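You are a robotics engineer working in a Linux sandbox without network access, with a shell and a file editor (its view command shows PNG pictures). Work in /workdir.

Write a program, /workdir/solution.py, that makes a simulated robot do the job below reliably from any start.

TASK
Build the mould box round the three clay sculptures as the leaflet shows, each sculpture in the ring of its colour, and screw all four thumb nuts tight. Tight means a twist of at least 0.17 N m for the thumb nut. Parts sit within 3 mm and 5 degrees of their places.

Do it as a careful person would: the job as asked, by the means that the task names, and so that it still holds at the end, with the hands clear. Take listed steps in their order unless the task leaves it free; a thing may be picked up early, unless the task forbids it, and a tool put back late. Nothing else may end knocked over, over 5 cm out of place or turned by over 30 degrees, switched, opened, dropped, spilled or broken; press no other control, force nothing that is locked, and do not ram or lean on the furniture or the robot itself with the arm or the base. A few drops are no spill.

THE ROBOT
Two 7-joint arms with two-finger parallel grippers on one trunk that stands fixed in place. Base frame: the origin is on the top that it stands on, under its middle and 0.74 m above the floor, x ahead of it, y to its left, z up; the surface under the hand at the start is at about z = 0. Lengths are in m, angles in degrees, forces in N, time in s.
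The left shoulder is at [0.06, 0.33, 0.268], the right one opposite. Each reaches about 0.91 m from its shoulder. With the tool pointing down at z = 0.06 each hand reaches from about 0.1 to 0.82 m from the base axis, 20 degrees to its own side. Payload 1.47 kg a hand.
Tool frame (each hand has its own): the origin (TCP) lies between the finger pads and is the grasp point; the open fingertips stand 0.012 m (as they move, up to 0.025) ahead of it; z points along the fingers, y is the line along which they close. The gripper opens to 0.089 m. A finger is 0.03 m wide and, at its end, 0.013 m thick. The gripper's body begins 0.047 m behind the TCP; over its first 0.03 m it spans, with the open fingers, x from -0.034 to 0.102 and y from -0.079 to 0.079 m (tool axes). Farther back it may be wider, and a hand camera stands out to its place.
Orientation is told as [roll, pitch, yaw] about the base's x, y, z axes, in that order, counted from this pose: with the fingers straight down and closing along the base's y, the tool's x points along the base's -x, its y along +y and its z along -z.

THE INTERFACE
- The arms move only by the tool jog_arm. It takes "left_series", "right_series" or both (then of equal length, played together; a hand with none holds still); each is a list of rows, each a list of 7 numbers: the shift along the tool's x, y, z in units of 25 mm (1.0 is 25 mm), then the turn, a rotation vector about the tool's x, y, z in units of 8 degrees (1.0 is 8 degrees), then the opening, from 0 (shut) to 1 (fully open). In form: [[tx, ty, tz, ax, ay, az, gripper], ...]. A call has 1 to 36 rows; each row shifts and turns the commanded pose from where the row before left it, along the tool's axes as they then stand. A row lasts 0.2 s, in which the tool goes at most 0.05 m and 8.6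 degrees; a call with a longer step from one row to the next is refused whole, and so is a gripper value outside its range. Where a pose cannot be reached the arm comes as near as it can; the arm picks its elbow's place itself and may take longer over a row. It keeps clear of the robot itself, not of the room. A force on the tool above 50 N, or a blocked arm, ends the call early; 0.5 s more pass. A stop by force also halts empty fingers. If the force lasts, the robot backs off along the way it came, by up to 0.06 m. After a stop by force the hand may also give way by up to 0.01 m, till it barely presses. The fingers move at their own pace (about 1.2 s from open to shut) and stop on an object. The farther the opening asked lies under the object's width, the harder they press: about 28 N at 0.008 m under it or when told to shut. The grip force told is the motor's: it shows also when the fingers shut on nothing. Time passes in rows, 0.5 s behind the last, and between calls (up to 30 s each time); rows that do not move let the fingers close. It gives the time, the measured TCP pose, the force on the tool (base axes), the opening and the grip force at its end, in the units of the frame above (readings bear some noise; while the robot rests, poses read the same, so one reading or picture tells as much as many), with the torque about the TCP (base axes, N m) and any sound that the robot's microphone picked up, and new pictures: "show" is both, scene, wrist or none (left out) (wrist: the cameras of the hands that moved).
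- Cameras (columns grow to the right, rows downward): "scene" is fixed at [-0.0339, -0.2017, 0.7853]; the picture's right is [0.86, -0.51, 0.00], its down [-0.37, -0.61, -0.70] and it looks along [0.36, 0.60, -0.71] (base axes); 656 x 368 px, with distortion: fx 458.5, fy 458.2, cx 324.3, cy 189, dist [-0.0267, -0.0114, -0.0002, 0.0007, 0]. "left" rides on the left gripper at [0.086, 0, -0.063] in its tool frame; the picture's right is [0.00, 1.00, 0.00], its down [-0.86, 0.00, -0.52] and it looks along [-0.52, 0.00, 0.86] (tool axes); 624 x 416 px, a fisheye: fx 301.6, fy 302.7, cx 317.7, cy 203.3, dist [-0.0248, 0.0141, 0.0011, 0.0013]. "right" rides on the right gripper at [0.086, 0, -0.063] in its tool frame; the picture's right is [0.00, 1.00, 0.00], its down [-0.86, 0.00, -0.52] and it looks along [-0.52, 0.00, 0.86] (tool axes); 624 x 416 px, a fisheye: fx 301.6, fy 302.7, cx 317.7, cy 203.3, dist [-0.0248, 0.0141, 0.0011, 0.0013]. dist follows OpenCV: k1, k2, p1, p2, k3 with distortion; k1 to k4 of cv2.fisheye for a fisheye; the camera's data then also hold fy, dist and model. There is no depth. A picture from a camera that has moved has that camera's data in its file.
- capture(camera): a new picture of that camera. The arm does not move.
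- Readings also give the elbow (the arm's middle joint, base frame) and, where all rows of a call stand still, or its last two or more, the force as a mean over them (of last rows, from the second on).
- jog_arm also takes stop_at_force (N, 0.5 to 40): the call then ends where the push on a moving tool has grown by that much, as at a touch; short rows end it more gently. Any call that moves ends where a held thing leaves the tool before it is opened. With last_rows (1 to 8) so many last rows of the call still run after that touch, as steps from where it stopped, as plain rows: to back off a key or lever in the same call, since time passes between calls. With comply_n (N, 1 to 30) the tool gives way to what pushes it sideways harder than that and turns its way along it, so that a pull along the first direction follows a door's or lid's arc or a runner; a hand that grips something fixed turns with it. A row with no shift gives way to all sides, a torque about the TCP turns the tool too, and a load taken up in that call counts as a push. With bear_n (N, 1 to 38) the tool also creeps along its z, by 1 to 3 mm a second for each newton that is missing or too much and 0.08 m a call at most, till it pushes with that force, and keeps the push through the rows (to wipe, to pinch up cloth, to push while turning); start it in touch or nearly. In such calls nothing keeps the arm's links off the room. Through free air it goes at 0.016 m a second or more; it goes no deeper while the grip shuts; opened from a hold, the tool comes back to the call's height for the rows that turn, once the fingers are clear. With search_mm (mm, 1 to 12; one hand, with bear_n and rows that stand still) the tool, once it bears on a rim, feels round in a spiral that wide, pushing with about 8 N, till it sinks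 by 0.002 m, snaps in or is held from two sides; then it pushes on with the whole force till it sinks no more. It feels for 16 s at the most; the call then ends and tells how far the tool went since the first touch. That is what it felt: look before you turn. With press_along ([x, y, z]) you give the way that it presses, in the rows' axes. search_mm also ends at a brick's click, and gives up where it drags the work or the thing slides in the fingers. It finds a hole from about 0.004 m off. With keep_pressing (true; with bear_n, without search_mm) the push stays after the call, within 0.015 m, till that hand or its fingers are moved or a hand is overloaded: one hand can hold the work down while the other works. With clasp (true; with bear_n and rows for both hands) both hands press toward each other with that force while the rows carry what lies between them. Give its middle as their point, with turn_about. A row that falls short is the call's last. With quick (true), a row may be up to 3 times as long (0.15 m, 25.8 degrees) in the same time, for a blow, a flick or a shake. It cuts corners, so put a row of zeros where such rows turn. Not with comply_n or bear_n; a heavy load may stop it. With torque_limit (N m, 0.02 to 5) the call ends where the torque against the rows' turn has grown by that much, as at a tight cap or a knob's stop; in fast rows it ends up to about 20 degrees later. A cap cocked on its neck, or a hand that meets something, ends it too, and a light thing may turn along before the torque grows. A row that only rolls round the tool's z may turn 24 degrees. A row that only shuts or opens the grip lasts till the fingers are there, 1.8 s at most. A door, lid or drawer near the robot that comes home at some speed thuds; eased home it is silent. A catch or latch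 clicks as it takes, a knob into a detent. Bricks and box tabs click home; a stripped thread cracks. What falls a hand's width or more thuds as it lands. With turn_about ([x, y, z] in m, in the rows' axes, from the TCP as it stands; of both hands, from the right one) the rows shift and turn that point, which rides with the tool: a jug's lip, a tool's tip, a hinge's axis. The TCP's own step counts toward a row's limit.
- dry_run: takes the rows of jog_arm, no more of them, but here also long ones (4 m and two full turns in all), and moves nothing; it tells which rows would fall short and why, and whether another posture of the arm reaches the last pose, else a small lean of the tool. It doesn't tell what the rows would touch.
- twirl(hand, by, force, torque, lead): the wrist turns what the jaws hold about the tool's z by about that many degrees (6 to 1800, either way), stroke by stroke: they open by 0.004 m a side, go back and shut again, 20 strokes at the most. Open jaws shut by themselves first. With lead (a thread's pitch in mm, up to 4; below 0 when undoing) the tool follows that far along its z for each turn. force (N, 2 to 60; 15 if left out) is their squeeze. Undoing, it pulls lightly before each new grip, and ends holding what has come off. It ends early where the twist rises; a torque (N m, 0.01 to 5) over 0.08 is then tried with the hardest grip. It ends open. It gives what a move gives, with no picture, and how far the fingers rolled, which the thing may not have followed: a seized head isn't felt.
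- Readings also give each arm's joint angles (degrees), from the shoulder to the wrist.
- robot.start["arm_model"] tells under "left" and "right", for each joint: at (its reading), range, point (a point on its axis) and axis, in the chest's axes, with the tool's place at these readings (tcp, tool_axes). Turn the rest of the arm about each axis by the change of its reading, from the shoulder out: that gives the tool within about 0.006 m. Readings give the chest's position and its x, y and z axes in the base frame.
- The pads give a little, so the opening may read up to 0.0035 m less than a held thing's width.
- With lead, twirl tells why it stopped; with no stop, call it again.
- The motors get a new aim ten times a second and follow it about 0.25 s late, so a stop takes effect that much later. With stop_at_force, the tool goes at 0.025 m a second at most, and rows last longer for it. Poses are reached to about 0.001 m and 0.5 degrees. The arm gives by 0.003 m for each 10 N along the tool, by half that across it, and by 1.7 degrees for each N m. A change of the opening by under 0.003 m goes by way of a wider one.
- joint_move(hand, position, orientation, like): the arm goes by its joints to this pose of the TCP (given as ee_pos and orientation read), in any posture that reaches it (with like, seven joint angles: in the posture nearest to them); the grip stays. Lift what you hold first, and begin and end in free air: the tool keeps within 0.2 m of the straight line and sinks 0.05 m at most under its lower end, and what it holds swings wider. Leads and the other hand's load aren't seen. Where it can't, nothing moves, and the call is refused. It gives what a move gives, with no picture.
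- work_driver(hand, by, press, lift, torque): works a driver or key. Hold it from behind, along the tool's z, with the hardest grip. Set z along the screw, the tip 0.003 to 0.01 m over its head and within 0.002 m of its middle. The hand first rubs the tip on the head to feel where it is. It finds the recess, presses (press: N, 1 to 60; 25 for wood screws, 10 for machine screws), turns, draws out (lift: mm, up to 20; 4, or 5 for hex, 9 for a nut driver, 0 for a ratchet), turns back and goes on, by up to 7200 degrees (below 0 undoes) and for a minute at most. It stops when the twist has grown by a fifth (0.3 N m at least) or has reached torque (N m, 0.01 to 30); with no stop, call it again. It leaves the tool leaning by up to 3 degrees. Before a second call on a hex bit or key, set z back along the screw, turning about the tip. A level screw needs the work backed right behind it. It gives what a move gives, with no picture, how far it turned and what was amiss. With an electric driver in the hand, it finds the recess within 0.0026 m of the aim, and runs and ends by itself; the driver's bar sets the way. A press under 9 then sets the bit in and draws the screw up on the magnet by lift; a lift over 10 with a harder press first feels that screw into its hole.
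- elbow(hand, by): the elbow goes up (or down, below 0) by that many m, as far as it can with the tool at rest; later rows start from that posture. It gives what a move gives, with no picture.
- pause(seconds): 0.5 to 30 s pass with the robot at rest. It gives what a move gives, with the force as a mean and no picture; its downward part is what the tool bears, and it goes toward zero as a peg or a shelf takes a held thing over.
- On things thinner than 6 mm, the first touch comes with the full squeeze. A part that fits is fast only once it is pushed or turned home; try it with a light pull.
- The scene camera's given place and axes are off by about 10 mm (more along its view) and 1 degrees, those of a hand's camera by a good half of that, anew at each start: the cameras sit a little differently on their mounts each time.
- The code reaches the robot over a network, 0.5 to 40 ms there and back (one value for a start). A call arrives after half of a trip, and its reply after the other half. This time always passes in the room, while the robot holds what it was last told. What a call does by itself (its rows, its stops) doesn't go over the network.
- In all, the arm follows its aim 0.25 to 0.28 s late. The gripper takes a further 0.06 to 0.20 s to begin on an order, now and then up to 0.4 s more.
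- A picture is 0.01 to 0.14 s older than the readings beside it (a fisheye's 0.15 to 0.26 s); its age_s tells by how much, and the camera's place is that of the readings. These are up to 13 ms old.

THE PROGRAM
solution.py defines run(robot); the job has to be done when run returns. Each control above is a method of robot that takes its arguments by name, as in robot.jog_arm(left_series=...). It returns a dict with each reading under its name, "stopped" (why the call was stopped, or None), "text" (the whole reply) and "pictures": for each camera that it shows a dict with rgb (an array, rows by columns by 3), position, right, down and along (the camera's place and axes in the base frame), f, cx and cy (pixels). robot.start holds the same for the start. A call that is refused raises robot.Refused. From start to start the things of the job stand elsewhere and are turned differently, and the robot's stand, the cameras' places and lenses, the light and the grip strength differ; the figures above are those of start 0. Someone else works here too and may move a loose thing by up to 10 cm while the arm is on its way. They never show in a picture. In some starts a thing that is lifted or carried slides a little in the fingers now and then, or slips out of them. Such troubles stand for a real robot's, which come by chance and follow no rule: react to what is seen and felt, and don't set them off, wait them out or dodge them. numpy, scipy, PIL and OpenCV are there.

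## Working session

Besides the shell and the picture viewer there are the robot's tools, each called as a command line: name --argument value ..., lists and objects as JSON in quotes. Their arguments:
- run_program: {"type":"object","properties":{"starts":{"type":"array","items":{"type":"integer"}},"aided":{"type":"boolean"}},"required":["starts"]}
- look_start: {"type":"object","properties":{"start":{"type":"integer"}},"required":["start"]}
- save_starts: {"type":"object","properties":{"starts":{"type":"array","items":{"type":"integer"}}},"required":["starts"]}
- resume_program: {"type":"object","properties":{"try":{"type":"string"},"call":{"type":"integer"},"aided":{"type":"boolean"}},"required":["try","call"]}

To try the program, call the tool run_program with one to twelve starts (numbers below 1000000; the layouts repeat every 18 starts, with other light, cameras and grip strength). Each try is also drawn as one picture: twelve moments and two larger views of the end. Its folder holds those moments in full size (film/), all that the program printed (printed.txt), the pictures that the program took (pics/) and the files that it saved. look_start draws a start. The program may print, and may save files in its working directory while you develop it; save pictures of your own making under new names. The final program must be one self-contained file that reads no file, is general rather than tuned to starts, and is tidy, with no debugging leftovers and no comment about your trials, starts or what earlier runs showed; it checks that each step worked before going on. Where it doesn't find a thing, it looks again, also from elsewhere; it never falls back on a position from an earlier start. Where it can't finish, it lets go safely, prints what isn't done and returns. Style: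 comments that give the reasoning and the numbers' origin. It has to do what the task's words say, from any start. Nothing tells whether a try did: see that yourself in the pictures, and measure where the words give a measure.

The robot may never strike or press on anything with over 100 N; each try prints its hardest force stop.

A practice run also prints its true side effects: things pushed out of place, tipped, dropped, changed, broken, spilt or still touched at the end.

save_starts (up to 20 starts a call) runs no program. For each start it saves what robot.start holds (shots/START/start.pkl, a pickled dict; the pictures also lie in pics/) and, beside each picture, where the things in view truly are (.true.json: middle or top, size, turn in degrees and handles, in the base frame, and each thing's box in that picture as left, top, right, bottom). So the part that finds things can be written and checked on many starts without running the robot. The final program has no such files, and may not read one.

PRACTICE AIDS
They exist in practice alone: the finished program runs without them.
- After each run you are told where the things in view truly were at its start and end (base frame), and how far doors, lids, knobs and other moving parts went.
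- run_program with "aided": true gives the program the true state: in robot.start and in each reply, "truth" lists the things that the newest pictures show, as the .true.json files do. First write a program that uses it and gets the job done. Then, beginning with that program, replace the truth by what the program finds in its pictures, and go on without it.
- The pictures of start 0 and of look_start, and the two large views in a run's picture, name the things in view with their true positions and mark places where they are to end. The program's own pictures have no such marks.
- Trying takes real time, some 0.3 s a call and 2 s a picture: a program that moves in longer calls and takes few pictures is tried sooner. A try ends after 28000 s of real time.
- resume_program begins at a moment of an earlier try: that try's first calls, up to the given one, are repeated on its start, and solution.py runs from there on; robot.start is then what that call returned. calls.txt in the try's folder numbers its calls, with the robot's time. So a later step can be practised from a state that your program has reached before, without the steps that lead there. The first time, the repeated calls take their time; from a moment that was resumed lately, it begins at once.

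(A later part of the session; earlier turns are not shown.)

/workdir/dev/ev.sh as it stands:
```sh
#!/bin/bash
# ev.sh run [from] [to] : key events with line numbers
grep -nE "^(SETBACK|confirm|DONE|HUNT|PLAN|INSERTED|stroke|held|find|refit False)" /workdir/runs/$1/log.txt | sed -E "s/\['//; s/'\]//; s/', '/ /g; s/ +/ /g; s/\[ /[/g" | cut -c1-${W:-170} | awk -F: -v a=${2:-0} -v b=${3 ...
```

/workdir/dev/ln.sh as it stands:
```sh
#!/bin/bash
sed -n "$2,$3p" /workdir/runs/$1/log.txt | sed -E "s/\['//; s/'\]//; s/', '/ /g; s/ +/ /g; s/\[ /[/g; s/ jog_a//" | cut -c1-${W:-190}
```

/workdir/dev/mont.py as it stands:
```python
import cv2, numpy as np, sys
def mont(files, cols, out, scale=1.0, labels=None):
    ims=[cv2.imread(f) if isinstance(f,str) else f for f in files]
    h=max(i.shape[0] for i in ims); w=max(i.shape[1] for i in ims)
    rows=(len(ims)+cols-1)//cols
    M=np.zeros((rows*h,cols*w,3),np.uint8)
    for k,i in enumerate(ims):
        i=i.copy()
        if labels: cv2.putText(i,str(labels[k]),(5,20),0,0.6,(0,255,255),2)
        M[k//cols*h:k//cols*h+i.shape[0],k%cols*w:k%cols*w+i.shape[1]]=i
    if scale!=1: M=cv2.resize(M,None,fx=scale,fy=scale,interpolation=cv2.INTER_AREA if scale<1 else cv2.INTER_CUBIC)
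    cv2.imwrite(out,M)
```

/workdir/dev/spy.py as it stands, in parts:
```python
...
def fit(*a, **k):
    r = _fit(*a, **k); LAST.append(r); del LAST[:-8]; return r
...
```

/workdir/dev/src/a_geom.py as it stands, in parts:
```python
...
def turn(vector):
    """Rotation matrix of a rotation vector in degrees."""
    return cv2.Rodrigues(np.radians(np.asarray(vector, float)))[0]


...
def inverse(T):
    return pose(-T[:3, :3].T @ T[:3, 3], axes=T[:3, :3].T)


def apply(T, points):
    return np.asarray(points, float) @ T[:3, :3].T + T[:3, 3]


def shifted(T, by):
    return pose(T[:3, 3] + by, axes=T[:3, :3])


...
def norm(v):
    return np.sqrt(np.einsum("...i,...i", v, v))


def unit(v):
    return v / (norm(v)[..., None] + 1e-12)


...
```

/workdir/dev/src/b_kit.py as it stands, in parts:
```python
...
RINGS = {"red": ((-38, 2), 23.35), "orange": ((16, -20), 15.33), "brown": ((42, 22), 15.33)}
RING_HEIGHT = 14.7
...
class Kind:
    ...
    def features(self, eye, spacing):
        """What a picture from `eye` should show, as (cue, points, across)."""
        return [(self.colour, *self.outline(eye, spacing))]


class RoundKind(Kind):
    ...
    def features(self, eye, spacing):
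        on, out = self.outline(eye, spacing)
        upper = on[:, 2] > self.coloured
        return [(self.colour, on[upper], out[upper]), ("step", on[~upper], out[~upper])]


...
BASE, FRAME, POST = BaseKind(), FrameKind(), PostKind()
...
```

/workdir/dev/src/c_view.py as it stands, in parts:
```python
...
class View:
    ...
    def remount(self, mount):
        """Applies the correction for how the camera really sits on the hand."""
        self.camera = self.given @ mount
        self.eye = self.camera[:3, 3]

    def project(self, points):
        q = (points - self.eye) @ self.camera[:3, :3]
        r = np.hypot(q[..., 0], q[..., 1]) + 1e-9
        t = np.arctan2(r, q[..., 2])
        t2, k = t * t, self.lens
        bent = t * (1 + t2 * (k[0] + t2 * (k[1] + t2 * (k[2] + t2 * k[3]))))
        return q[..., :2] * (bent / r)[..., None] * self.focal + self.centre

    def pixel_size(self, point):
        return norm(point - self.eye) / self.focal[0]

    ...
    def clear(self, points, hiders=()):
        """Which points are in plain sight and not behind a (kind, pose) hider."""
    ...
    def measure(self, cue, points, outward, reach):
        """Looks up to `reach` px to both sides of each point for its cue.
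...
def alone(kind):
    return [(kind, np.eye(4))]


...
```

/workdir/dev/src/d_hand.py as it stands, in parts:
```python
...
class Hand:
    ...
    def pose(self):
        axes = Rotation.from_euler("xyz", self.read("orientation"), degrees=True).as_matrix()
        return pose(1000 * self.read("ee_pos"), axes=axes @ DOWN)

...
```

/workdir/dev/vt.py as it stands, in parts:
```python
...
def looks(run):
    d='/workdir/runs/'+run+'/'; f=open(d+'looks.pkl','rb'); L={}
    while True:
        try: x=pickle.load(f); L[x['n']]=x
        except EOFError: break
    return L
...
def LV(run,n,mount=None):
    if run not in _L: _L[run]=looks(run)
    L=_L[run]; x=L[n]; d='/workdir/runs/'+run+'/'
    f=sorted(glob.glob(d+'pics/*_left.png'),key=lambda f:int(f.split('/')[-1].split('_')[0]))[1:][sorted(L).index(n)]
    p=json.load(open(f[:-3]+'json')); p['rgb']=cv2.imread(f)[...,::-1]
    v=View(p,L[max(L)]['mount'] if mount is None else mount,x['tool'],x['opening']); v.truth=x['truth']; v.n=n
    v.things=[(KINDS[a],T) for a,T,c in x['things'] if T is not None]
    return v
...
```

```bash
cd /workdir/dev; cat > ba3.py <<'E'
from vt import *
from scipy.optimize import least_squares
def cuesight(v,kind,T,hid,reach=3):
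    out=[]
    for j,(cue,p,o) in enumerate(kind.features(apply(inverse(T),v.eye),3*v.pixel_size(T[:3,3]))):
        P=apply(T,p); c=v.clear(P,hid)
        if c.sum()<2: continue
        q,n,f=v.measure(cue,P[c],o[c]@T[:3,:3].T,reach); out.append((kind.name[:4]+cue,p[c][f],q[f],n[f]))
    return out
for run,hov in (('015_start6',(122,144,162,204)),('015_start3',(291,313,328,348)),('015_start1',(115,137))):
    L=looks(run); ns=sorted(L)[:7]; M0=L[max(L)]['mount']; first=LV(run,sorted(L)[7]); B=first.things[0][1]
    posts=[T for k,T in first.things if k is POST]; obs=[]
    for n in ns+list(hov):
        v=LV(run,n)
        if n in ns: obs+=[(v,0,*o) for o in cuesight(v,BASE,B,[])]
        for i,T in enumerate(posts):
            if n in ns or any(k is POST and norm(P[:3,3]-T[:3,3])<4 for k,P in v.things):
                hid=[(POST,P) for P in posts if P is not T]; W=fit([v],alone(POST),T,hid,(3,3,3,0,0,1)).pose
                if norm(v.eye-T[:3,3])<260: obs+=[(v,1+i,*o) for o in cuesight(v,POST,W,hid,2)]
    poses=[B]+posts; vs={id(o[0]):o[0] for o in obs}.values()
    def res(x,use,split=False):
        for v in vs: v.remount(M0@pose(x[:3],axes=turn(x[3:6])))
        r=[]
        for v,i,cue,p,q,n in obs:
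            if not use(cue): continue
            T=shifted(poses[i],np.r_[x[6+3*i:8+3*i],0])@pose(yaw=x[8+3*i]); r.append((cue,((v.project(apply(T,p))-q)*n).sum(1)))
        return r if split else np.r_[np.concatenate([a for _,a in r]),x*.05]
    print(run)
    for name,use in (('base',lambda c:c[:4]=='base'),('rod+ring',lambda c:c in('baserod','basering')),('step',lambda c:c=='basestep'),('ring',lambda c:c=='basering'),('rod',lambda c:c=='baserod'),('posts',lambda c:c[:4]=='corn'),('all',lambda c:True)):
        s=least_squares(res,np.zeros(21),args=(use,),loss='cauchy',f_scale=.5,max_nfev=15); r=res(s.x,lambda c:True,True)
        print(f'  {name:9s}',s.x[:6].round(2),{c:round(float(np.median(abs(np.concatenate([a for k,a in r if k==c])))),2) for c in sorted({k for k,_ in r})})
E
time python3 ba3.py
```

```text
015_start6
  base      [-0.02  0.01  0.01  0.    0.    0.01] {'basering': 0.21, 'baserod': 0.22, 'basestep': 0.21, 'corndark': 0.46, 'cornstep': 1.15}
  rod+ring  [ 0.06 -0.79  0.94 -0.11 -0.01 -0.01] {'basering': 0.1, 'baserod': 0.18, 'basestep': 0.5, 'corndark': 0.48, 'cornstep': 0.67}
  step      [-0.34  0.18 -0.1   0.01  0.06  0.07] {'basering': 0.26, 'baserod': 0.24, 'basestep': 0.17, 'corndark': 0.66, 'cornstep': 1.22}
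  ring      [ 0.06 -0.8   0.83 -0.11 -0.02 -0.  ] {'basering': 0.1, 'baserod': 0.2, 'basestep': 0.46, 'corndark': 0.46, 'cornstep': 0.7}
  rod       [ 0.14  4.28 -9.16 -0.27 -0.02 -0.01] {'basering': 3.53, 'baserod': 0.16, 'basestep': 4.7, 'corndark': 0.61, 'cornstep': 1.58}
  posts     [ 0.01 -0.65 -1.68  0.31  0.02  0.07] {'basering': 1.66, 'baserod': 1.66, 'basestep': 1.62, 'corndark': 0.14, 'cornstep': 0.57}
  all       [-0.03  0.06 -0.05  0.01  0.01  0.01] {'basering': 0.22, 'baserod': 0.23, 'basestep': 0.21, 'corndark': 0.22, 'cornstep': 0.68}
015_start3
  base      [-0.06  0.03  0.01  0.01  0.01  0.02] {'basering': 0.16, 'baserod': 0.16, 'basestep': 0.22, 'corndark': 0.41, 'cornstep': 1.19}
  rod+ring  [-0.09 -0.56  0.78 -0.06  0.02  0.02] {'basering': 0.11, 'baserod': 0.17, 'basestep': 0.46, 'corndark': 0.42, 'cornstep': 0.77}
  step      [-0.17  0.13 -0.08  0.01  0.03  0.06] {'basering': 0.21, 'baserod': 0.17, 'basestep': 0.22, 'corndark': 0.45, 'cornstep': 1.29}
  ring      [-0.04 -0.66  0.91 -0.09  0.01  0.03] {'basering': 0.11, 'baserod': 0.21, 'basestep': 0.51, 'corndark': 0.42, 'cornstep': 0.74}
  rod       [ 0.02  1.42 -2.99 -0.07  0.    0.01] {'basering': 1.35, 'baserod': 0.14, 'basestep': 1.6, 'corndark': 0.51, 'cornstep': 1.46}
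  posts     [-0.85 -0.88 -0.01  0.05  0.24 -0.09] {'basering': 0.79, 'baserod': 1.02, 'basestep': 0.91, 'corndark': 0.24, 'cornstep': 0.51}
  all       [-0.11 -0.07  0.06 -0.    0.02  0.04] {'basering': 0.16, 'baserod': 0.17, 'basestep': 0.23, 'corndark': 0.23, 'cornstep': 0.65}
015_start1
  base      [-0.08  0.1  -0.01  0.02  0.02  0.01] {'basering': 0.2, 'baserod': 0.2, 'basestep': 0.19, 'corndark': 0.56, 'cornstep': 1.36}
  rod+ring  [-0.   -0.64  0.97 -0.07  0.   -0.  ] {'basering': 0.1, 'baserod': 0.17, 'basestep': 0.54, 'corndark': 0.44, 'cornstep': 0.72}
  step      [-0.34 -0.19 -0.22 -0.06  0.06  0.08] {'basering': 0.26, 'baserod': 0.25, 'basestep': 0.15, 'corndark': 0.61, 'cornstep': 1.22}
  ring      [ 0.04 -0.7   0.98 -0.09 -0.   -0.02] {'basering': 0.09, 'baserod': 0.19, 'basestep': 0.54, 'corndark': 0.41, 'cornstep': 0.66}
  rod       [-0.04 -0.14  0.13 -0.06  0.01  0.01] {'basering': 0.27, 'baserod': 0.17, 'basestep': 0.22, 'corndark': 0.54, 'cornstep': 1.37}
  posts     [-0.39 -0.19 -0.55 -0.22  0.05  0.2 ] {'basering': 0.71, 'baserod': 0.41, 'basestep': 0.48, 'corndark': 0.13, 'cornstep': 0.44}
  all       [-0.01  0.15 -0.03  0.03  0.    0.02] {'basering': 0.22, 'baserod': 0.21, 'basestep': 0.19, 'corndark': 0.21, 'cornstep': 0.42}
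real	0m24.960s
user	0m28.566s
sys	0m1.760s
```

```bash
cd /workdir/dev; cat > ba4.py <<'E'
from vt import *
from scipy.optimize import least_squares
def cuesight(v,kind,T,hid,reach=3):
    out=[]
    for j,(cue,p,o) in enumerate(kind.features(apply(inverse(T),v.eye),3*v.pixel_size(T[:3,3]))):
        P=apply(T,p); c=v.clear(P,hid)
        if c.sum()<2: continue
        q,n,f=v.measure(cue,P[c],o[c]@T[:3,:3].T,reach)
        if f.any(): out.append((kind.name[:4]+cue,p[c][f],q[f],n[f]))
    return out
R=[]
for run,hov in (('015_start6',(122,144,162,204)),('015_start3',(291,313,328,348)),('015_start1',(115,137))):
    L=looks(run); ns=sorted(L)[:7]; M0=L[max(L)]['mount']@pose((0,-.7,.9),axes=turn((-.09,0,0))); first=LV(run,sorted(L)[7]); B=first.things[0][1]
    posts=[T for k,T in first.things if k is POST]; obs=[]
    for n in ns+list(hov):
        v=LV(run,n,M0)
        if n in ns: obs+=[(v,0,*o) for o in cuesight(v,BASE,B,[])]
        for i,T in enumerate(posts):
            if n in ns or any(k is POST and norm(P[:3,3]-T[:3,3])<4 for k,P in v.things):
                hid=[(POST,P) for P in posts if P is not T]; W=fit([v],alone(POST),T,hid,(3,3,3,0,0,1)).pose
                if norm(v.eye-T[:3,3])<260: obs+=[(v,1+i,*o) for o in cuesight(v,POST,W,hid,2.5)]
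    R.append((M0,[B]+posts,obs,{id(o[0]):o[0] for o in obs}.values()))
names='plate_dx plate_dy z_near z_far ring_z ring_r post_d groove_w groove_d post_dz'.split()
def model(g,cue,p,eye):
    p=p.copy()
    if cue=='basestep':
        ax=abs(abs(p[:,0])-103)<.01; out=np.where(ax[:,None],np.sign(p[:,:1])*X,np.sign(p[:,1:2])*Y); p+=out*np.where(ax,g[0],g[1])[:,None]
        p[:,2]+=np.where(((eye-p)*out).sum(1)>0,g[2],g[3])
    if cue=='basering':
        c=min((np.r_[at,RING_HEIGHT] for at,r in RINGS.values()),key=lambda c:norm(p-c).std()); p+=unit(p-c)*g[5]; p[:,2]+=g[4]
    if cue=='corndark': p[:,:2]*=1+g[6]/11; p[:,2]+=g[9]
    if cue=='cornstep':
        p[:,:2]+=np.where(abs(abs(p[:,:2])-3.1)<.01,np.sign(p[:,:2])*g[7],0)+np.where(abs(p[:,:2]-6)<.01,-g[8],0); p[:,2]+=g[9]
    return p
def res(X_,split=False):
    g=X_[:10]; r=[]
    for k,(M0,poses,obs,vs) in enumerate(R):
        x=X_[10+21*k:31+21*k]
        for v in vs: v.remount(M0@pose(x[:3],axes=turn(x[3:6])))
        Ts=[shifted(T,np.r_[x[6+3*i:8+3*i],0])@pose(yaw=x[8+3*i]) for i,T in enumerate(poses)]; E=[inverse(T) for T in Ts]
        for v,i,cue,p,q,n in obs: r.append((cue,((v.project(apply(Ts[i],model(g,cue,p,apply(E[i],v.eye))))-q)*n).sum(1)))
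    return r if split else np.r_[np.concatenate([a for _,a in r]),X_*.05,X_[9]*W9]
for W9 in (100,):
    s=least_squares(res,np.zeros(73),loss='cauchy',f_scale=.4,max_nfev=12); r=res(s.x,True)
    print(dict(zip(names,s.x[:10].round(2).tolist())),{c:round(float(np.median(abs(np.concatenate([a for k,a in r if k==c])))),2) for c in sorted({k for k,_ in r})})
    for k in range(3): print(s.x[10+21*k:16+21*k], [(R[k][1][i][:2,3]+s.x[16+21*k+3*i:18+21*k+3*i]).round(1).tolist() for i in range(5)])
E
time python3 ba4.py
```

```text
{'plate_dx': -0.03, 'plate_dy': -0.17, 'z_near': 0.46, 'z_far': -0.51, 'ring_z': 0.21, 'ring_r': 0.02, 'post_d': -0.22, 'groove_w': -0.42, 'groove_d': -0.01, 'post_dz': 0.69} {'basering': 0.11, 'baserod': 0.18, 'basestep': 0.17, 'corndark': 0.16, 'cornstep': 0.31}
[-0.01  0.24 -0.37  0.02  0.01  0.  ] [[285.9, 415.7], [413.0, 268.7], [412.9, 216.8], [412.9, 164.5], [412.9, 112.7]]
[-0.06  0.17 -0.28  0.02  0.01  0.03] [[291.6, 422.1], [412.8, 268.4], [412.8, 216.3], [412.8, 164.4], [412.9, 112.6]]
[-0.01  0.33 -0.35  0.05  0.01  0.01] [[346.7, 432.7], [408.7, 274.7], [408.6, 223.0], [408.6, 171.0], [408.5, 119.1]]
real	0m33.124s
user	0m31.787s
sys	0m1.792s
```

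```bash
cd /workdir; W=150 dev/ev.sh 015_start3 60 | grep -vE "find|PLAN corner|DONE" | grep -E "cottage|nut|SETB|stroke|frame|wall" | head -75
```

```text
106:PLAN cottage cost 18.0 goal [119. -38. 46. -188. 3. 22. 0.] [263. 29. 60. -296. 20. -10. 0.]
116:held 0.83/82 0.50/88 0.84/82 0.80/84 moved [-1.5 0. -1.3] [-0. -3. 0.] cottage [289.8 462.2 159.5] yaw -42.8 tilt 3.0 | err [-0.2 -0.8 0.5] yaw -9
122:held 0.73/84 0.80/84 0.73/84 0.73/84 moved [-0.3 -0.2 0.2] [0.1 -1.2 -0. ] cottage [290.2 461.5 43.3] yaw -42.9 tilt 1.4 | err [0.2 -0.5 0.3] yaw 
125:INSERTED cottage False [0.7 -12.5 -0. ]
129:confirm False 0.27/91 off [-0.3 -5.6 -3.5] cottage [290. 474.7 41.5] yaw -42.8 tilt 0.0 | err [-1. 12.7 -0.5] yaw -99.0 tilt 0
130:SETBACK the cottage does not sit as it should
142:HUNT True 0.80/87 0.80/87 0.82/88 0.73/103 cottage [290. 462.5 41.4] yaw 72.0 tilt 1.7 | err [-1. 0.5 -0.6] yaw -99.0 tilt 0
156:confirm False 0.30/419 off [0.3 -7.1 -1.5] cottage [289.9 472.2 41.5] yaw -87.7 tilt 0.0 | err [-1.1 10.2 -0.5] yaw -99.0 tilt 0
157:HUNT True 0.23/115 0.30/123 0.24/112 0.27/104 cottage [290.4 461.8 42.7] yaw 133.7 tilt 2.4 | err [-0.6 -0.2 0.7] yaw -99.0 tilt 0
158:PLAN cottage cost 6.6 goal [265. 29. 57. -121. 12. -5. 0.] [269. 31. 56. -119. 13. -7. 0.]
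169:held 0.81/81 0.79/81 0.82/80 0.79/81 moved [0. 0. 0.] [0. 0. 0.] cottage [289.4 472.2 159.2] yaw 137.0 tilt 0.2 | err [-0.6 0.2 0.2] yaw -97.0 til
177:held 0.70/82 0.55/83 0.47/81 0.71/82 moved [-2.4 -0.1 -2.5] [0. -6.4 0. ] cottage [290.3 475.5 54.5] yaw 137.2 tilt 6.6 | err [0.3 1.5 1.5] yaw -9
186:held 0.73/82 0.73/82 0.72/81 0.71/76 moved [-3.1 -0.1 -3. ] [-0. -7.8 -0. ] cottage [291.4 469.8 49.3] yaw 137.2 tilt 7.6 | err [0.4 1.8 3.3] yaw 
196:held 0.76/75 0.80/74 0.77/81 0.80/74 moved [-1.4 -0.2 -1.7] [-0.1 -3.4 -0.1] cottage [293.5 470.4 50. ] yaw 137.8 tilt 3.5 | err [0.5 1.4 3. ] yaw
204:SETBACK the cottage does not go into its place
208:held 0.58/79 0.42/91 0.41/78 0.74/80 moved [-6.1 -0.2 -7.5] [-0.1 -15.5 -0.1] cottage [289.9 462.7 163.7] yaw 135.6 tilt 16.9 | err [0.9 1.7 0.7] 
211:held 0.78/73 0.77/73 0.79/80 0.76/72 moved [-1.2 -0.1 -1.4] [-0.1 -3.5 -0.1] cottage [290.6 461.8 58.6] yaw 134.3 tilt 5.1 | err [0.6 1.8 2.6] yaw
214:held 0.74/73 0.72/72 0.75/73 0.73/74 moved [-0.6 -0.1 -0.5] [-0.1 -1.4 -0.1] cottage [289.4 462.4 57.8] yaw 134.4 tilt 3.9 | err [0.4 1.4 1.8] yaw
217:held 0.74/73 0.74/72 0.75/73 0.71/75 moved [-0.3 -0. -0. ] [-0. -0.5 -0. ] cottage [291.1 461.6 57.1] yaw 134.5 tilt 2.7 | err [0.1 1.6 2.1] yaw -
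219:SETBACK the cottage does not go into its place
234:HUNT True 0.50/36 0.51/37 0.47/36 0.00/45 cottage [316.5 426.5 38.2] yaw 39.9 tilt 76.8 | err [-1.5 0.5 -0.8] yaw -142.0 tilt 81
248:confirm False 0.01/408 off [-0.9 0.3 -2.2] cottage [287.8 471.9 41.5] yaw -87.1 tilt 0.0 | err [-30.2 45.9 2.5] yaw -142.0 tilt 81
249:HUNT True 0.50/36 0.51/37 0.47/36 0.00/45 cottage [317.3 426.8 39.3] yaw 36.7 tilt 76.8 | err [-0.7 0.8 0.3] yaw -142.0 tilt 81
250:SETBACK no way was found to grip the cottage
275:confirm False 0.05/397 off [2.9 -0.8 -5.9] cottage [288.5 462.6 41.5] yaw -87.2 tilt 0.0 | err [-29.5 36.6 2.5] yaw -142.0 tilt 81
276:HUNT True 0.39/105 0.42/91 0.43/93 0.38/101 cottage [317.3 426.7 39.6] yaw 36.6 tilt 76.4 | err [-0.7 0.7 0.6] yaw -142.0 tilt 81
277:PLAN cottage cost 38.0 REST tilt 0 [281. 19. 54. -259. 19. 19. 0.] [222. 80. 42. -245. -48. -22. 0.]
286:held 0.89/87 0.89/83 0.91/81 0.89/81 moved [2.2 -0.3 0.8] [0. 2.3 0. ] cottage [109.5 552. 159.2] yaw 120.0 tilt 2.1 | err [-0.5 -0. 1.2] yaw -44.
292:INSERTED cottage True [0.5 0.4 2. ]
296:confirm False 0.84/62 off [-0.9 -0.5 3.2] cottage [108. 552. 27.5] yaw 120.0 tilt 0.0 | err [-0. 1. -0.5] yaw -43.0 tilt 0
297:SETBACK the cottage does not sit as it should
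322:confirm False 0.00/155 off [0. 0. 0.] cottage [288.5 462.7 41.5] yaw -87.2 tilt 0.0 | err [180.5 -88.3 13.5] yaw -43.0 tilt 0
323:HUNT True 0.71/381 0.71/383 0.71/381 0.70/382 cottage [107.5 551.2 28.5] yaw 162.9 tilt 3.0 | err [-0.5 0.2 0.5] yaw -43.0 tilt 0
324:PLAN cottage cost 8.3 goal [227. 78. 43. -260. -7. 2. 0.] [264. 30. 56. -117. 7. -3. 0.]
335:held 0.77/87 0.72/89 0.77/87 0.74/89 moved [0. 0. 0.] [0. 0. 0.] cottage [288.5 463.3 157.4] yaw -102.3 tilt 0.1 | err [0.5 0.3 0.4] yaw 52.0 tilt
340:held 0.79/85 0.78/88 0.80/86 0.84/89 moved [0.3 -0. -0.7] [0.2 -0.7 0. ] cottage [288.7 463.7 53.6] yaw -102.3 tilt 0.7 | err [0.7 0.7 1.6] yaw 52
345:held 0.74/87 0.82/89 0.74/87 0.82/90 moved [0.7 -0.1 -0.7] [0.1 0.2 0. ] cottage [290.1 462.9 44.9] yaw -101.9 tilt 0.6 | err [0.1 0.9 1.9] yaw 52
348:INSERTED cottage False [1.6 -0.2 1.5]
352:confirm False 0.72/79 off [0. 1.6 3.4] cottage [288.5 462.2 41.5] yaw -102.0 tilt 0.0 | err [-0.5 0.2 -0.5] yaw 52.0 tilt 0
353:SETBACK the cottage does not sit as it should
365:HUNT True 0.78/93 0.75/93 0.78/93 0.78/93 cottage [288. 464.1 41.2] yaw 41.8 tilt 3.4 | err [-1. 2.1 -0.8] yaw 52.0 tilt 0
379:confirm True 0.65/430 off [0.2 0.3 1.1] cottage [288.4 462.7 41.5] yaw -87.2 tilt 0.0 | err [-0.6 0.7 -0.5] yaw 52.0 tilt 0
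485:PLAN short wall cost 0.9 goal [335. 70. 88. -139. 0. 0. 0.] [232. 4. 97. -182. 0. 0. 0.]
496:held 0.72/107 0.70/106 0.73/107 0.70/105 moved [0. 0. 0.] [0. 0. 0.] short wall [292.2 347.1 169. ] yaw -177.5 tilt 0.3 | err [-0.8 0.1 -0. ] yaw 
501:held 0.68/102 0.66/99 0.64/103 0.63/104 moved [-3.3 0.3 -2.4] [-0.2 -2.5 -0.1] short wall [290.5 348. 135.3] yaw -177.4 tilt 2.6 | err [-2.5 -0. 2
508:held 0.00/18 0.00/18 0.00/17 0.00/18 moved [0. 0. 0.] [0. 0. 0.] short wall [288.4 346.3 57.1] yaw -177.1 tilt 0.7 | err [-2.6 -0.7 2.1] yaw -177.
511:INSERTED short wall False [0.1 -0.6 -0.3]
515:confirm True 0.90/68 off [-0.2 -1.1 0.3] short wall [291.5 347.3 54. ] yaw -177.4 tilt 0.0 | err [-0.5 0.3 -0. ] yaw -177.0 tilt 0
517:PLAN short wall cost 2.4 goal [363. 65. 88. -133. 0. 0. 0.] [283. 38. 97. -215. 0. 0. 0.]
528:held 0.66/106 0.69/106 0.71/112 0.68/111 moved [0. 0. 0.] [0. 0. 0.] short wall [284. 503.5 169.1] yaw -177.2 tilt 0.4 | err [-2. -0.5 0.1] yaw -1
533:held 0.55/105 0.57/96 0.55/105 0.54/101 moved [0.2 0.5 -0.3] [-0.2 0.1 0.1] short wall [285. 503.9 132.5] yaw -177.4 tilt 0.6 | err [-2. -0.1 0.5]
541:INSERTED short wall True [-1.5 0.8 0. ]
545:confirm True 0.57/69 off [-0.6 0.8 0.8] short wall [284.2 502.8 54. ] yaw -177.4 tilt 0.0 | err [-0.8 -1.2 -0. ] yaw -177.0 tilt 0
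547:PLAN long wall cost 1.4 goal [395. 60. 88. -129. 0. 0. 0.] [296. 19. 97. -107. 0. 0. 0.]
559:held 0.78/138 0.85/138 0.83/138 0.80/138 moved [0.1 -0.1 3. ] [-0. -0.2 0.1] long wall [339.3 424.4 167.2] yaw -87.6 tilt 0.2 | err [0.3 -0.6 2.2]
564:held 0.88/77 0.89/75 0.89/76 0.83/76 moved [-0.3 -0.2 -1. ] [0.3 -0.4 -0.2] long wall [339.4 426.1 57.2] yaw -87.4 tilt 0.4 | err [0.4 -0.9 3.2] y
567:INSERTED long wall False [1.2 -0.9 5.2]
571:confirm True 0.91/138 off [0.4 0.6 0.7] long wall [339.5 427.6 54. ] yaw -87.3 tilt 0.0 | err [-0.5 -0.4 -0. ] yaw -87.0 tilt 0
573:PLAN long wall cost 3.8 goal [428. 57. 88. -126. -6. 4. 0.] [199. 28. 97. -115. -7. 3. 0.]
584:held 0.77/134 0.77/132 0.77/134 0.76/134 moved [0. 0. 0.] [0. 0. 0.] long wall [236.8 422.5 171.7] yaw -87.2 tilt 0.1 | err [-0.2 -1.5 0.7] yaw -8
589:held 0.81/129 0.79/125 0.81/129 0.81/129 moved [-0.5 -0.4 -0.5] [0.2 -0.2 0.1] long wall [235.9 422.6 133. ] yaw -87.2 tilt 0.4 | err [-0.1 -1.4 1
595:INSERTED long wall True [0.6 -0.1 0.2]
599:confirm True 0.94/122 off [0.7 -0.1 0.2] long wall [235.6 422.6 54. ] yaw -87.4 tilt 0.0 | err [-0.4 -1.4 -0. ] yaw -88.0 tilt 0
601:PLAN clamp frame cost 4.6 goal [567. 38. 41. -122. 0. 0. 0.] [296. 19. 121. -107. 0. 0. 0.]
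612:held 0.93/455 0.93/455 0.94/455 0.94/455 moved [0. 0. 0.] [0. 0. 0.] clamp frame [286.5 427.1 134.1] yaw -87.4 tilt 0.1 | err [-0.5 0.1 0.1] yaw -
618:INSERTED clamp frame True [0.7 0.4 -0.3]
622:confirm True 0.94/527 off [0.4 0.5 1.1] clamp frame [287.8 424.9 98. ] yaw -87.2 tilt 0.0 | err [-0.2 -0.1 -0. ] yaw -87.0 tilt 0
624:PLAN thumb nut cost 2.6 goal [335. -30. 38. -194. 0. 0. 0.] [284. 4. 136. -181. 0. 0. 0.]
635:held 0.97/39 0.97/40 0.97/38 0.95/41 moved [0. 0. 0.] [0. 0. 0.] thumb nut [343.2 347.8 139. ] yaw -42.1 tilt 0.1
643:held 0.94/35 0.94/36 0.54/35 0.97/36 moved [-0.2 0.1 -3.6] [-0. -2.3 0. ] thumb nut [347.2 350.9 123.1] yaw -42.1 tilt 2.1
650:held 1.00/35 0.97/34 0.94/35 1.00/35 moved [0.1 -0. -0.3] [0. -1.6 0. ] thumb nut [345.8 349.3 118.1] yaw -42.6 tilt 0.6
653:INSERTED thumb nut False [-0.2 -0.6 0.1]
657:confirm False 0.98/63 off [-0.4 -0.5 3. ] thumb nut [345.8 349.8 113.9] yaw -42.5 tilt 0.0
658:SETBACK the thumb nut does not sit as it should
684:confirm False 0.00/120 off [0. 0. 0.] thumb nut [231.9 500.8 113.9] yaw -87.4 tilt 0.0
```

```bash
cd /workdir; dev/ln.sh 015_start3 113 128; echo; dev/ln.sh 015_start3 494 511;echo; dev/ln.sh 015_start3 625 657; W=150 dev/ev.sh 015_start3 684 760 | grep -v find
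```

```text
 #87 160s L16 p[290. 457.5 177.2] o[0. -22.6 92.2] F[0.2 -0. -0.6] T0.0 w51.5 
 #88 capture
refit True 0.97/215 base [289.6 423.4 57. ] yaw -87.8 tilt 0.0 | err [-0.4 0.4 -0. ] yaw -88.0 tilt 0
held 0.83/82 0.50/88 0.84/82 0.80/84 moved [-1.5 0. -1.3] [-0. -3. 0.] cottage [289.8 462.2 159.5] yaw -42.8 tilt 3.0 | err [-0.2 -0.8 0.5] yaw -99.0 tilt 0
 #89 166s L14 stop_a=7.0 p[290.3 457.2 72.6] o[0.1 -19.8 92.2] F[-0.3 -0.2 0. ] T0.02 w51.5 
 #90 167s L2 p[290.3 457.2 74.3] o[0.1 -19.8 92.2] F[-0.2 0.4 -1. ] T0.03 w51.5 
 #91 168s L4 stop_a=7.0 p[290.1 457.8 61.3] o[-0.1 -19.8 92.2] F[0.8 -3.4 0.5] T-0.02 w51.5 STOP row 3 : force 
 #92 capture
refit True 0.96/96 base [289.5 436.6 57. ] yaw -87.8 tilt 0.0 | err [-0.5 13.6 -0. ] yaw -88.0 tilt 0
held 0.73/84 0.80/84 0.73/84 0.73/84 moved [-0.3 -0.2 0.2] [0.1 -1.2 -0. ] cottage [290.2 461.5 43.3] yaw -42.9 tilt 1.4 | err [0.2 -0.5 0.3] yaw -99.0 tilt 1
 #93 169s L3 stop_a=7.0 p[290.3 457.6 61.1] o[-0.1 -19.9 92.2] F[0.2 -1.3 -0.9] T-0.02 w51.5 STOP row 2 : force 
 #94 170s L3 stop_a=14.0 p[290.9 457.1 61.1] o[0.4 -20.2 92.2] F[-6.1 -2.7 14.7] T0.0 w51.5 STOP row 3 : force 
INSERTED cottage False [0.7 -12.5 -0. ]
 #95 171s L1 p[290.9 457.1 61. ] o[0.4 -20.2 92.2] F[0. -0.2 -0.1] T0.01 w67.3 
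 #96 173s L7 p[290.4 456.4 157.6] o[0.3 -20.2 92.2] F[-0.4 -0.2 0.8] T0.01 w67.3 
 #97 capture

 #366 capture
refit True 0.97/191 base [287.7 425.5 57. ] yaw -87.4 tilt 0.0 | err [-0.3 0.5 -0. ] yaw -87.0 tilt 0
held 0.72/107 0.70/106 0.73/107 0.70/105 moved [0. 0. 0.] [0. 0. 0.] short wall [292.2 347.1 169. ] yaw -177.5 tilt 0.3 | err [-0.8 0.1 -0. ] yaw -178.0 tilt 0
 #367 669s L7 stop_a=7.0 p[290.9 348.3 181.5] o[0.3 -0.1 -177.5] F[-0.5 0.3 0.2] T0.0 w4.7 
 #368 670s L11 stop_a=7.0 p[291.4 348.4 176.4] o[0.3 0. -177.5] F[-1.3 -0.6 0.1] T0.04 w4.7 STOP row 2 : force 
 #369 capture
refit True 0.97/196 base [287.6 425.2 57. ] yaw -87.3 tilt 0.0 | err [-0.4 0.2 -0. ] yaw -87.0 tilt 0
held 0.68/102 0.66/99 0.64/103 0.63/104 moved [-3.3 0.3 -2.4] [-0.2 -2.5 -0.1] short wall [290.5 348. 135.3] yaw -177.4 tilt 2.6 | err [-2.5 -0. 2.3] yaw -178.0 tilt 0
 #370 672s L4 stop_a=7.0 p[290.2 347.5 179.4] o[-0.3 2.6 -177.5] F[-0. 0.3 -0. ] T0.0 w4.7 
 #371 673s L11 stop_a=7.0 p[290.4 347.5 174.4] o[-0.3 2.6 -177.5] F[-1.2 -0.5 0.2] T-0.01 w4.7 STOP row 2 : force 
 #372 685s L3 bear_n=6 search=4 p[287.8 347.2 103.3] o[-0.2 2. -177.1] F[-0.3 0. 2.1] T0.03 w4.7 {'the left tool went since the first touch': [-0.0024, -0.0002, -0.0711]}
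 #373 686s L4 stop_a=7.0 p[288. 346.4 98.2] o[-0.1 1.9 -177.2] F[0.6 0.3 0.5] T-0.01 w4.7 STOP row 3 : force 
 #374 capture
refit True 0.90/136 base [287.9 425.3 57. ] yaw -87.4 tilt 0.0 | err [-0.1 0.3 -0. ] yaw -87.0 tilt 0
held 0.00/18 0.00/18 0.00/17 0.00/18 moved [0. 0. 0.] [0. 0. 0.] short wall [288.4 346.3 57.1] yaw -177.1 tilt 0.7 | err [-2.6 -0.7 2.1] yaw -177.0 tilt 1
 #375 687s L3 stop_a=7.0 p[288.8 346.7 98. ] o[-0.1 1.9 -177.2] F[0.6 -0.1 0.5] T-0.01 w4.7 STOP row 2 : force 
 #376 688s L3 stop_a=14.0 p[289.8 346.4 97.1] o[-0.3 1.5 -177.3] F[-3.1 -0.1 12.3] T-0.01 w4.7 STOP row 3 : force 
INSERTED short wall False [0.1 -0.6 -0.3]

 #454 812s L22 p[349.2 162. 118.9] o[0. 0.1 135.7] F[0.4 -0.1 -0.4] T0.01 w38.3 
 #455 capture
refit True 0.70/246 tray [347.3 191.8 15. ] yaw -89.4 tilt 0.0
refit True 0.92/48 thumb nut [349.7 162.4 15.4] yaw -89.2 tilt 0.0
 #456 816s L11 stop_a=7.0 p[350.4 162.5 37.6] o[0. 0.1 135.6] F[-0.2 -0.2 0.2] T-0.01 w38.3 
 #457 818s L1 p[350.4 162.5 37.6] o[0. 0.1 135.6] F[-0. -0.2 -0.1] T0.0 w24.7 
 #458 819s L2 stop_a=14.0 p[350.9 162.9 58.1] o[0. 0.1 135.6] F[-0.5 0.1 -0.5] T-0.02 w24.7 
 #459 822s L13 p[343.6 347.9 161.2] o[0.1 0.1 -177.1] F[-0. 0.3 -0.4] T-0.01 w24.7 
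 #460 capture
refit True 0.91/111 base [290.2 425.4 57. ] yaw -87.4 tilt 0.0 | err [2.2 0.4 -0. ] yaw -87.0 tilt 0
held 0.97/39 0.97/40 0.97/38 0.95/41 moved [0. 0. 0.] [0. 0. 0.] thumb nut [343.2 347.8 139. ] yaw -42.1 tilt 0.1
 #461 824s L5 stop_a=7.0 p[345.7 349. 148.9] o[0.1 0.1 -177.1] F[-0.1 -0.3 0.1] T-0.03 w24.7 
 #462 825s L2 p[346.7 349.6 148.9] o[0.1 0.1 -177.1] F[0.2 0.5 -1.2] T0.01 w24.7 
 #463 826s L2 p[346.1 350.4 148.6] o[0.1 0.1 -177.1] F[0.2 0.4 0. ] T-0.02 w24.7 
 #464 827s L2 p[346.1 350.3 148.6] o[0.1 0.1 -177.1] F[-0.4 0.8 -0.7] T-0.04 w24.7 
 #465 828s L4 stop_a=7.0 p[347.4 351. 141.7] o[0. 0.3 -177.1] F[-0.1 -0.3 0.2] T0.04 w23.4 STOP row 3 : force 
 #466 capture
refit True 0.91/107 base [290.5 425.6 57. ] yaw -87.4 tilt 0.0 | err [2.5 0.6 -0. ] yaw -87.0 tilt 0
held 0.94/35 0.94/36 0.54/35 0.97/36 moved [-0.2 0.1 -3.6] [-0. -2.3 0. ] thumb nut [347.2 350.9 123.1] yaw -42.1 tilt 2.1
 #467 830s L4 stop_a=7.0 p[345.5 350.1 144.8] o[-0.2 2.5 -177.6] F[0.1 -0. -0.2] T-0.02 w23.4 
 #468 831s L4 stop_a=7.0 p[346.6 349.6 138.3] o[-0.1 2.5 -177.6] F[-0.1 -1.1 0.4] T-0.01 w23.4 STOP row 2 : force 
 #469 836s L3 bear_n=6 search=4 p[344.7 349.1 136.4] o[-0.4 3.5 -177.6] F[-0.6 -0.4 4.6] T0.01 w23.4 STOP row 3 : it sank and bears again, or is held from two sides {'the left tool went sinc
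 #470 837s L3 stop_a=7.0 p[344.7 349.2 136.4] o[-0.4 3.5 -177.6] F[-0.8 0.3 1.1] T0.02 w23.4 STOP row 2 : force 
 #471 capture
refit True 0.91/106 base [290.4 425.5 57. ] yaw -87.5 tilt 0.0 | err [3.4 0.5 -0. ] yaw -88.0 tilt 0
held 1.00/35 0.97/34 0.94/35 1.00/35 moved [0.1 -0. -0.3] [0. -1.6 0. ] thumb nut [345.8 349.3 118.1] yaw -42.6 tilt 0.6
 #472 838s L3 stop_a=7.0 p[344.8 349.1 136.2] o[-0.4 3.5 -177.6] F[0.6 0.3 0.1] T-0.02 w23.4 STOP row 2 : force 
 #473 839s L3 stop_a=14.0 p[344.9 349.1 136.2] o[-0.4 3.5 -177.6] F[-0.5 0.9 0.1] T-0.02 w23.4 STOP row 2 : force 
INSERTED thumb nut False [-0.2 -0.6 0.1]
 #474 840s L1 p[344.9 349.1 136.2] o[-0.4 3.5 -177.6] F[-0.2 0. 0.1] T-0.03 w38.0 
 #475 842s L6 p[344.7 349.2 163.3] o[-0.4 3.5 -177.6] F[-0.3 0.1 -0.2] T-0.01 w38.0 
 #476 capture
confirm False 0.98/63 off [-0.4 -0.5 3. ] thumb nut [345.8 349.8 113.9] yaw -42.5 tilt 0.0
684:confirm False 0.00/120 off [0. 0. 0.] thumb nut [231.9 500.8 113.9] yaw -87.4 tilt 0.0
685:confirm False 0.00/226 off [0. 0. 0.] thumb nut [238.9 345. 113.9] yaw -87.4 tilt 0.0
686:confirm False 0.60/334 off [3.5 0. 3.9] thumb nut [342.8 349.6 113.9] yaw -87.4 tilt 0.0
687:confirm False 0.00/125 off [0. 0. 0.] thumb nut [335.8 505.5 113.9] yaw -87.4 tilt 0.0
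688:HUNT True 0.83/373 0.82/332 0.49/358 0.46/355 thumb nut [347.4 349.7 122.1] yaw -85.9 tilt 154.0
689:PLAN thumb nut cost 34.2 REST tilt 90 [277. 4. 141. -180. 0. -26. 0.] [156. -61. 30. -179. -0. 37. 0.]
694:SETBACK out of reach
721:confirm False 0.00/163 off [0. 0. 0.] thumb nut [231.8 500.7 113.9] yaw -87.4 tilt 0.0
722:confirm False 0.00/239 off [0. 0. 0.] thumb nut [238.8 344.9 113.9] yaw -87.4 tilt 0.0
723:confirm False 0.63/294 off [3.7 0.1 3.9] thumb nut [342.7 349.6 113.9] yaw -87.4 tilt 0.0
724:confirm False 0.00/126 off [0. 0. 0.] thumb nut [335.7 505.4 113.9] yaw -87.4 tilt 0.0
725:HUNT True 0.83/325 0.83/325 0.81/326 0.82/294 thumb nut [347.4 349.6 122. ] yaw -85.3 tilt 153.3
726:PLAN thumb nut cost 33.6 REST tilt 90 [277. 4. 141. -179. 0. -26. 0.] [256. -63. 30. -177. -2. 37. 0.]
735:held 1.00/43 1.00/42 1.00/43 1.00/50 moved [0. 0. 0.] [0. 0. 0.] thumb nut [170.3 111.1 142.7] yaw -149.7 tilt 89.9
738:held 1.00/42 1.00/42 1.00/41 1.00/48 moved [-0.3 -0. -0.9] [0. -0.3 -0. ] thumb nut [170.8 111. 23.8] yaw -149.7 tilt 89.7
741:INSERTED thumb nut True [-0.8 -0.2 0.7]
745:confirm False 1.00/53 off [2.5 1.1 3.4] thumb nut [169.4 111.5 11.9] yaw -150.0 tilt 90.0
746:SETBACK the thumb nut does not sit as it should
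```

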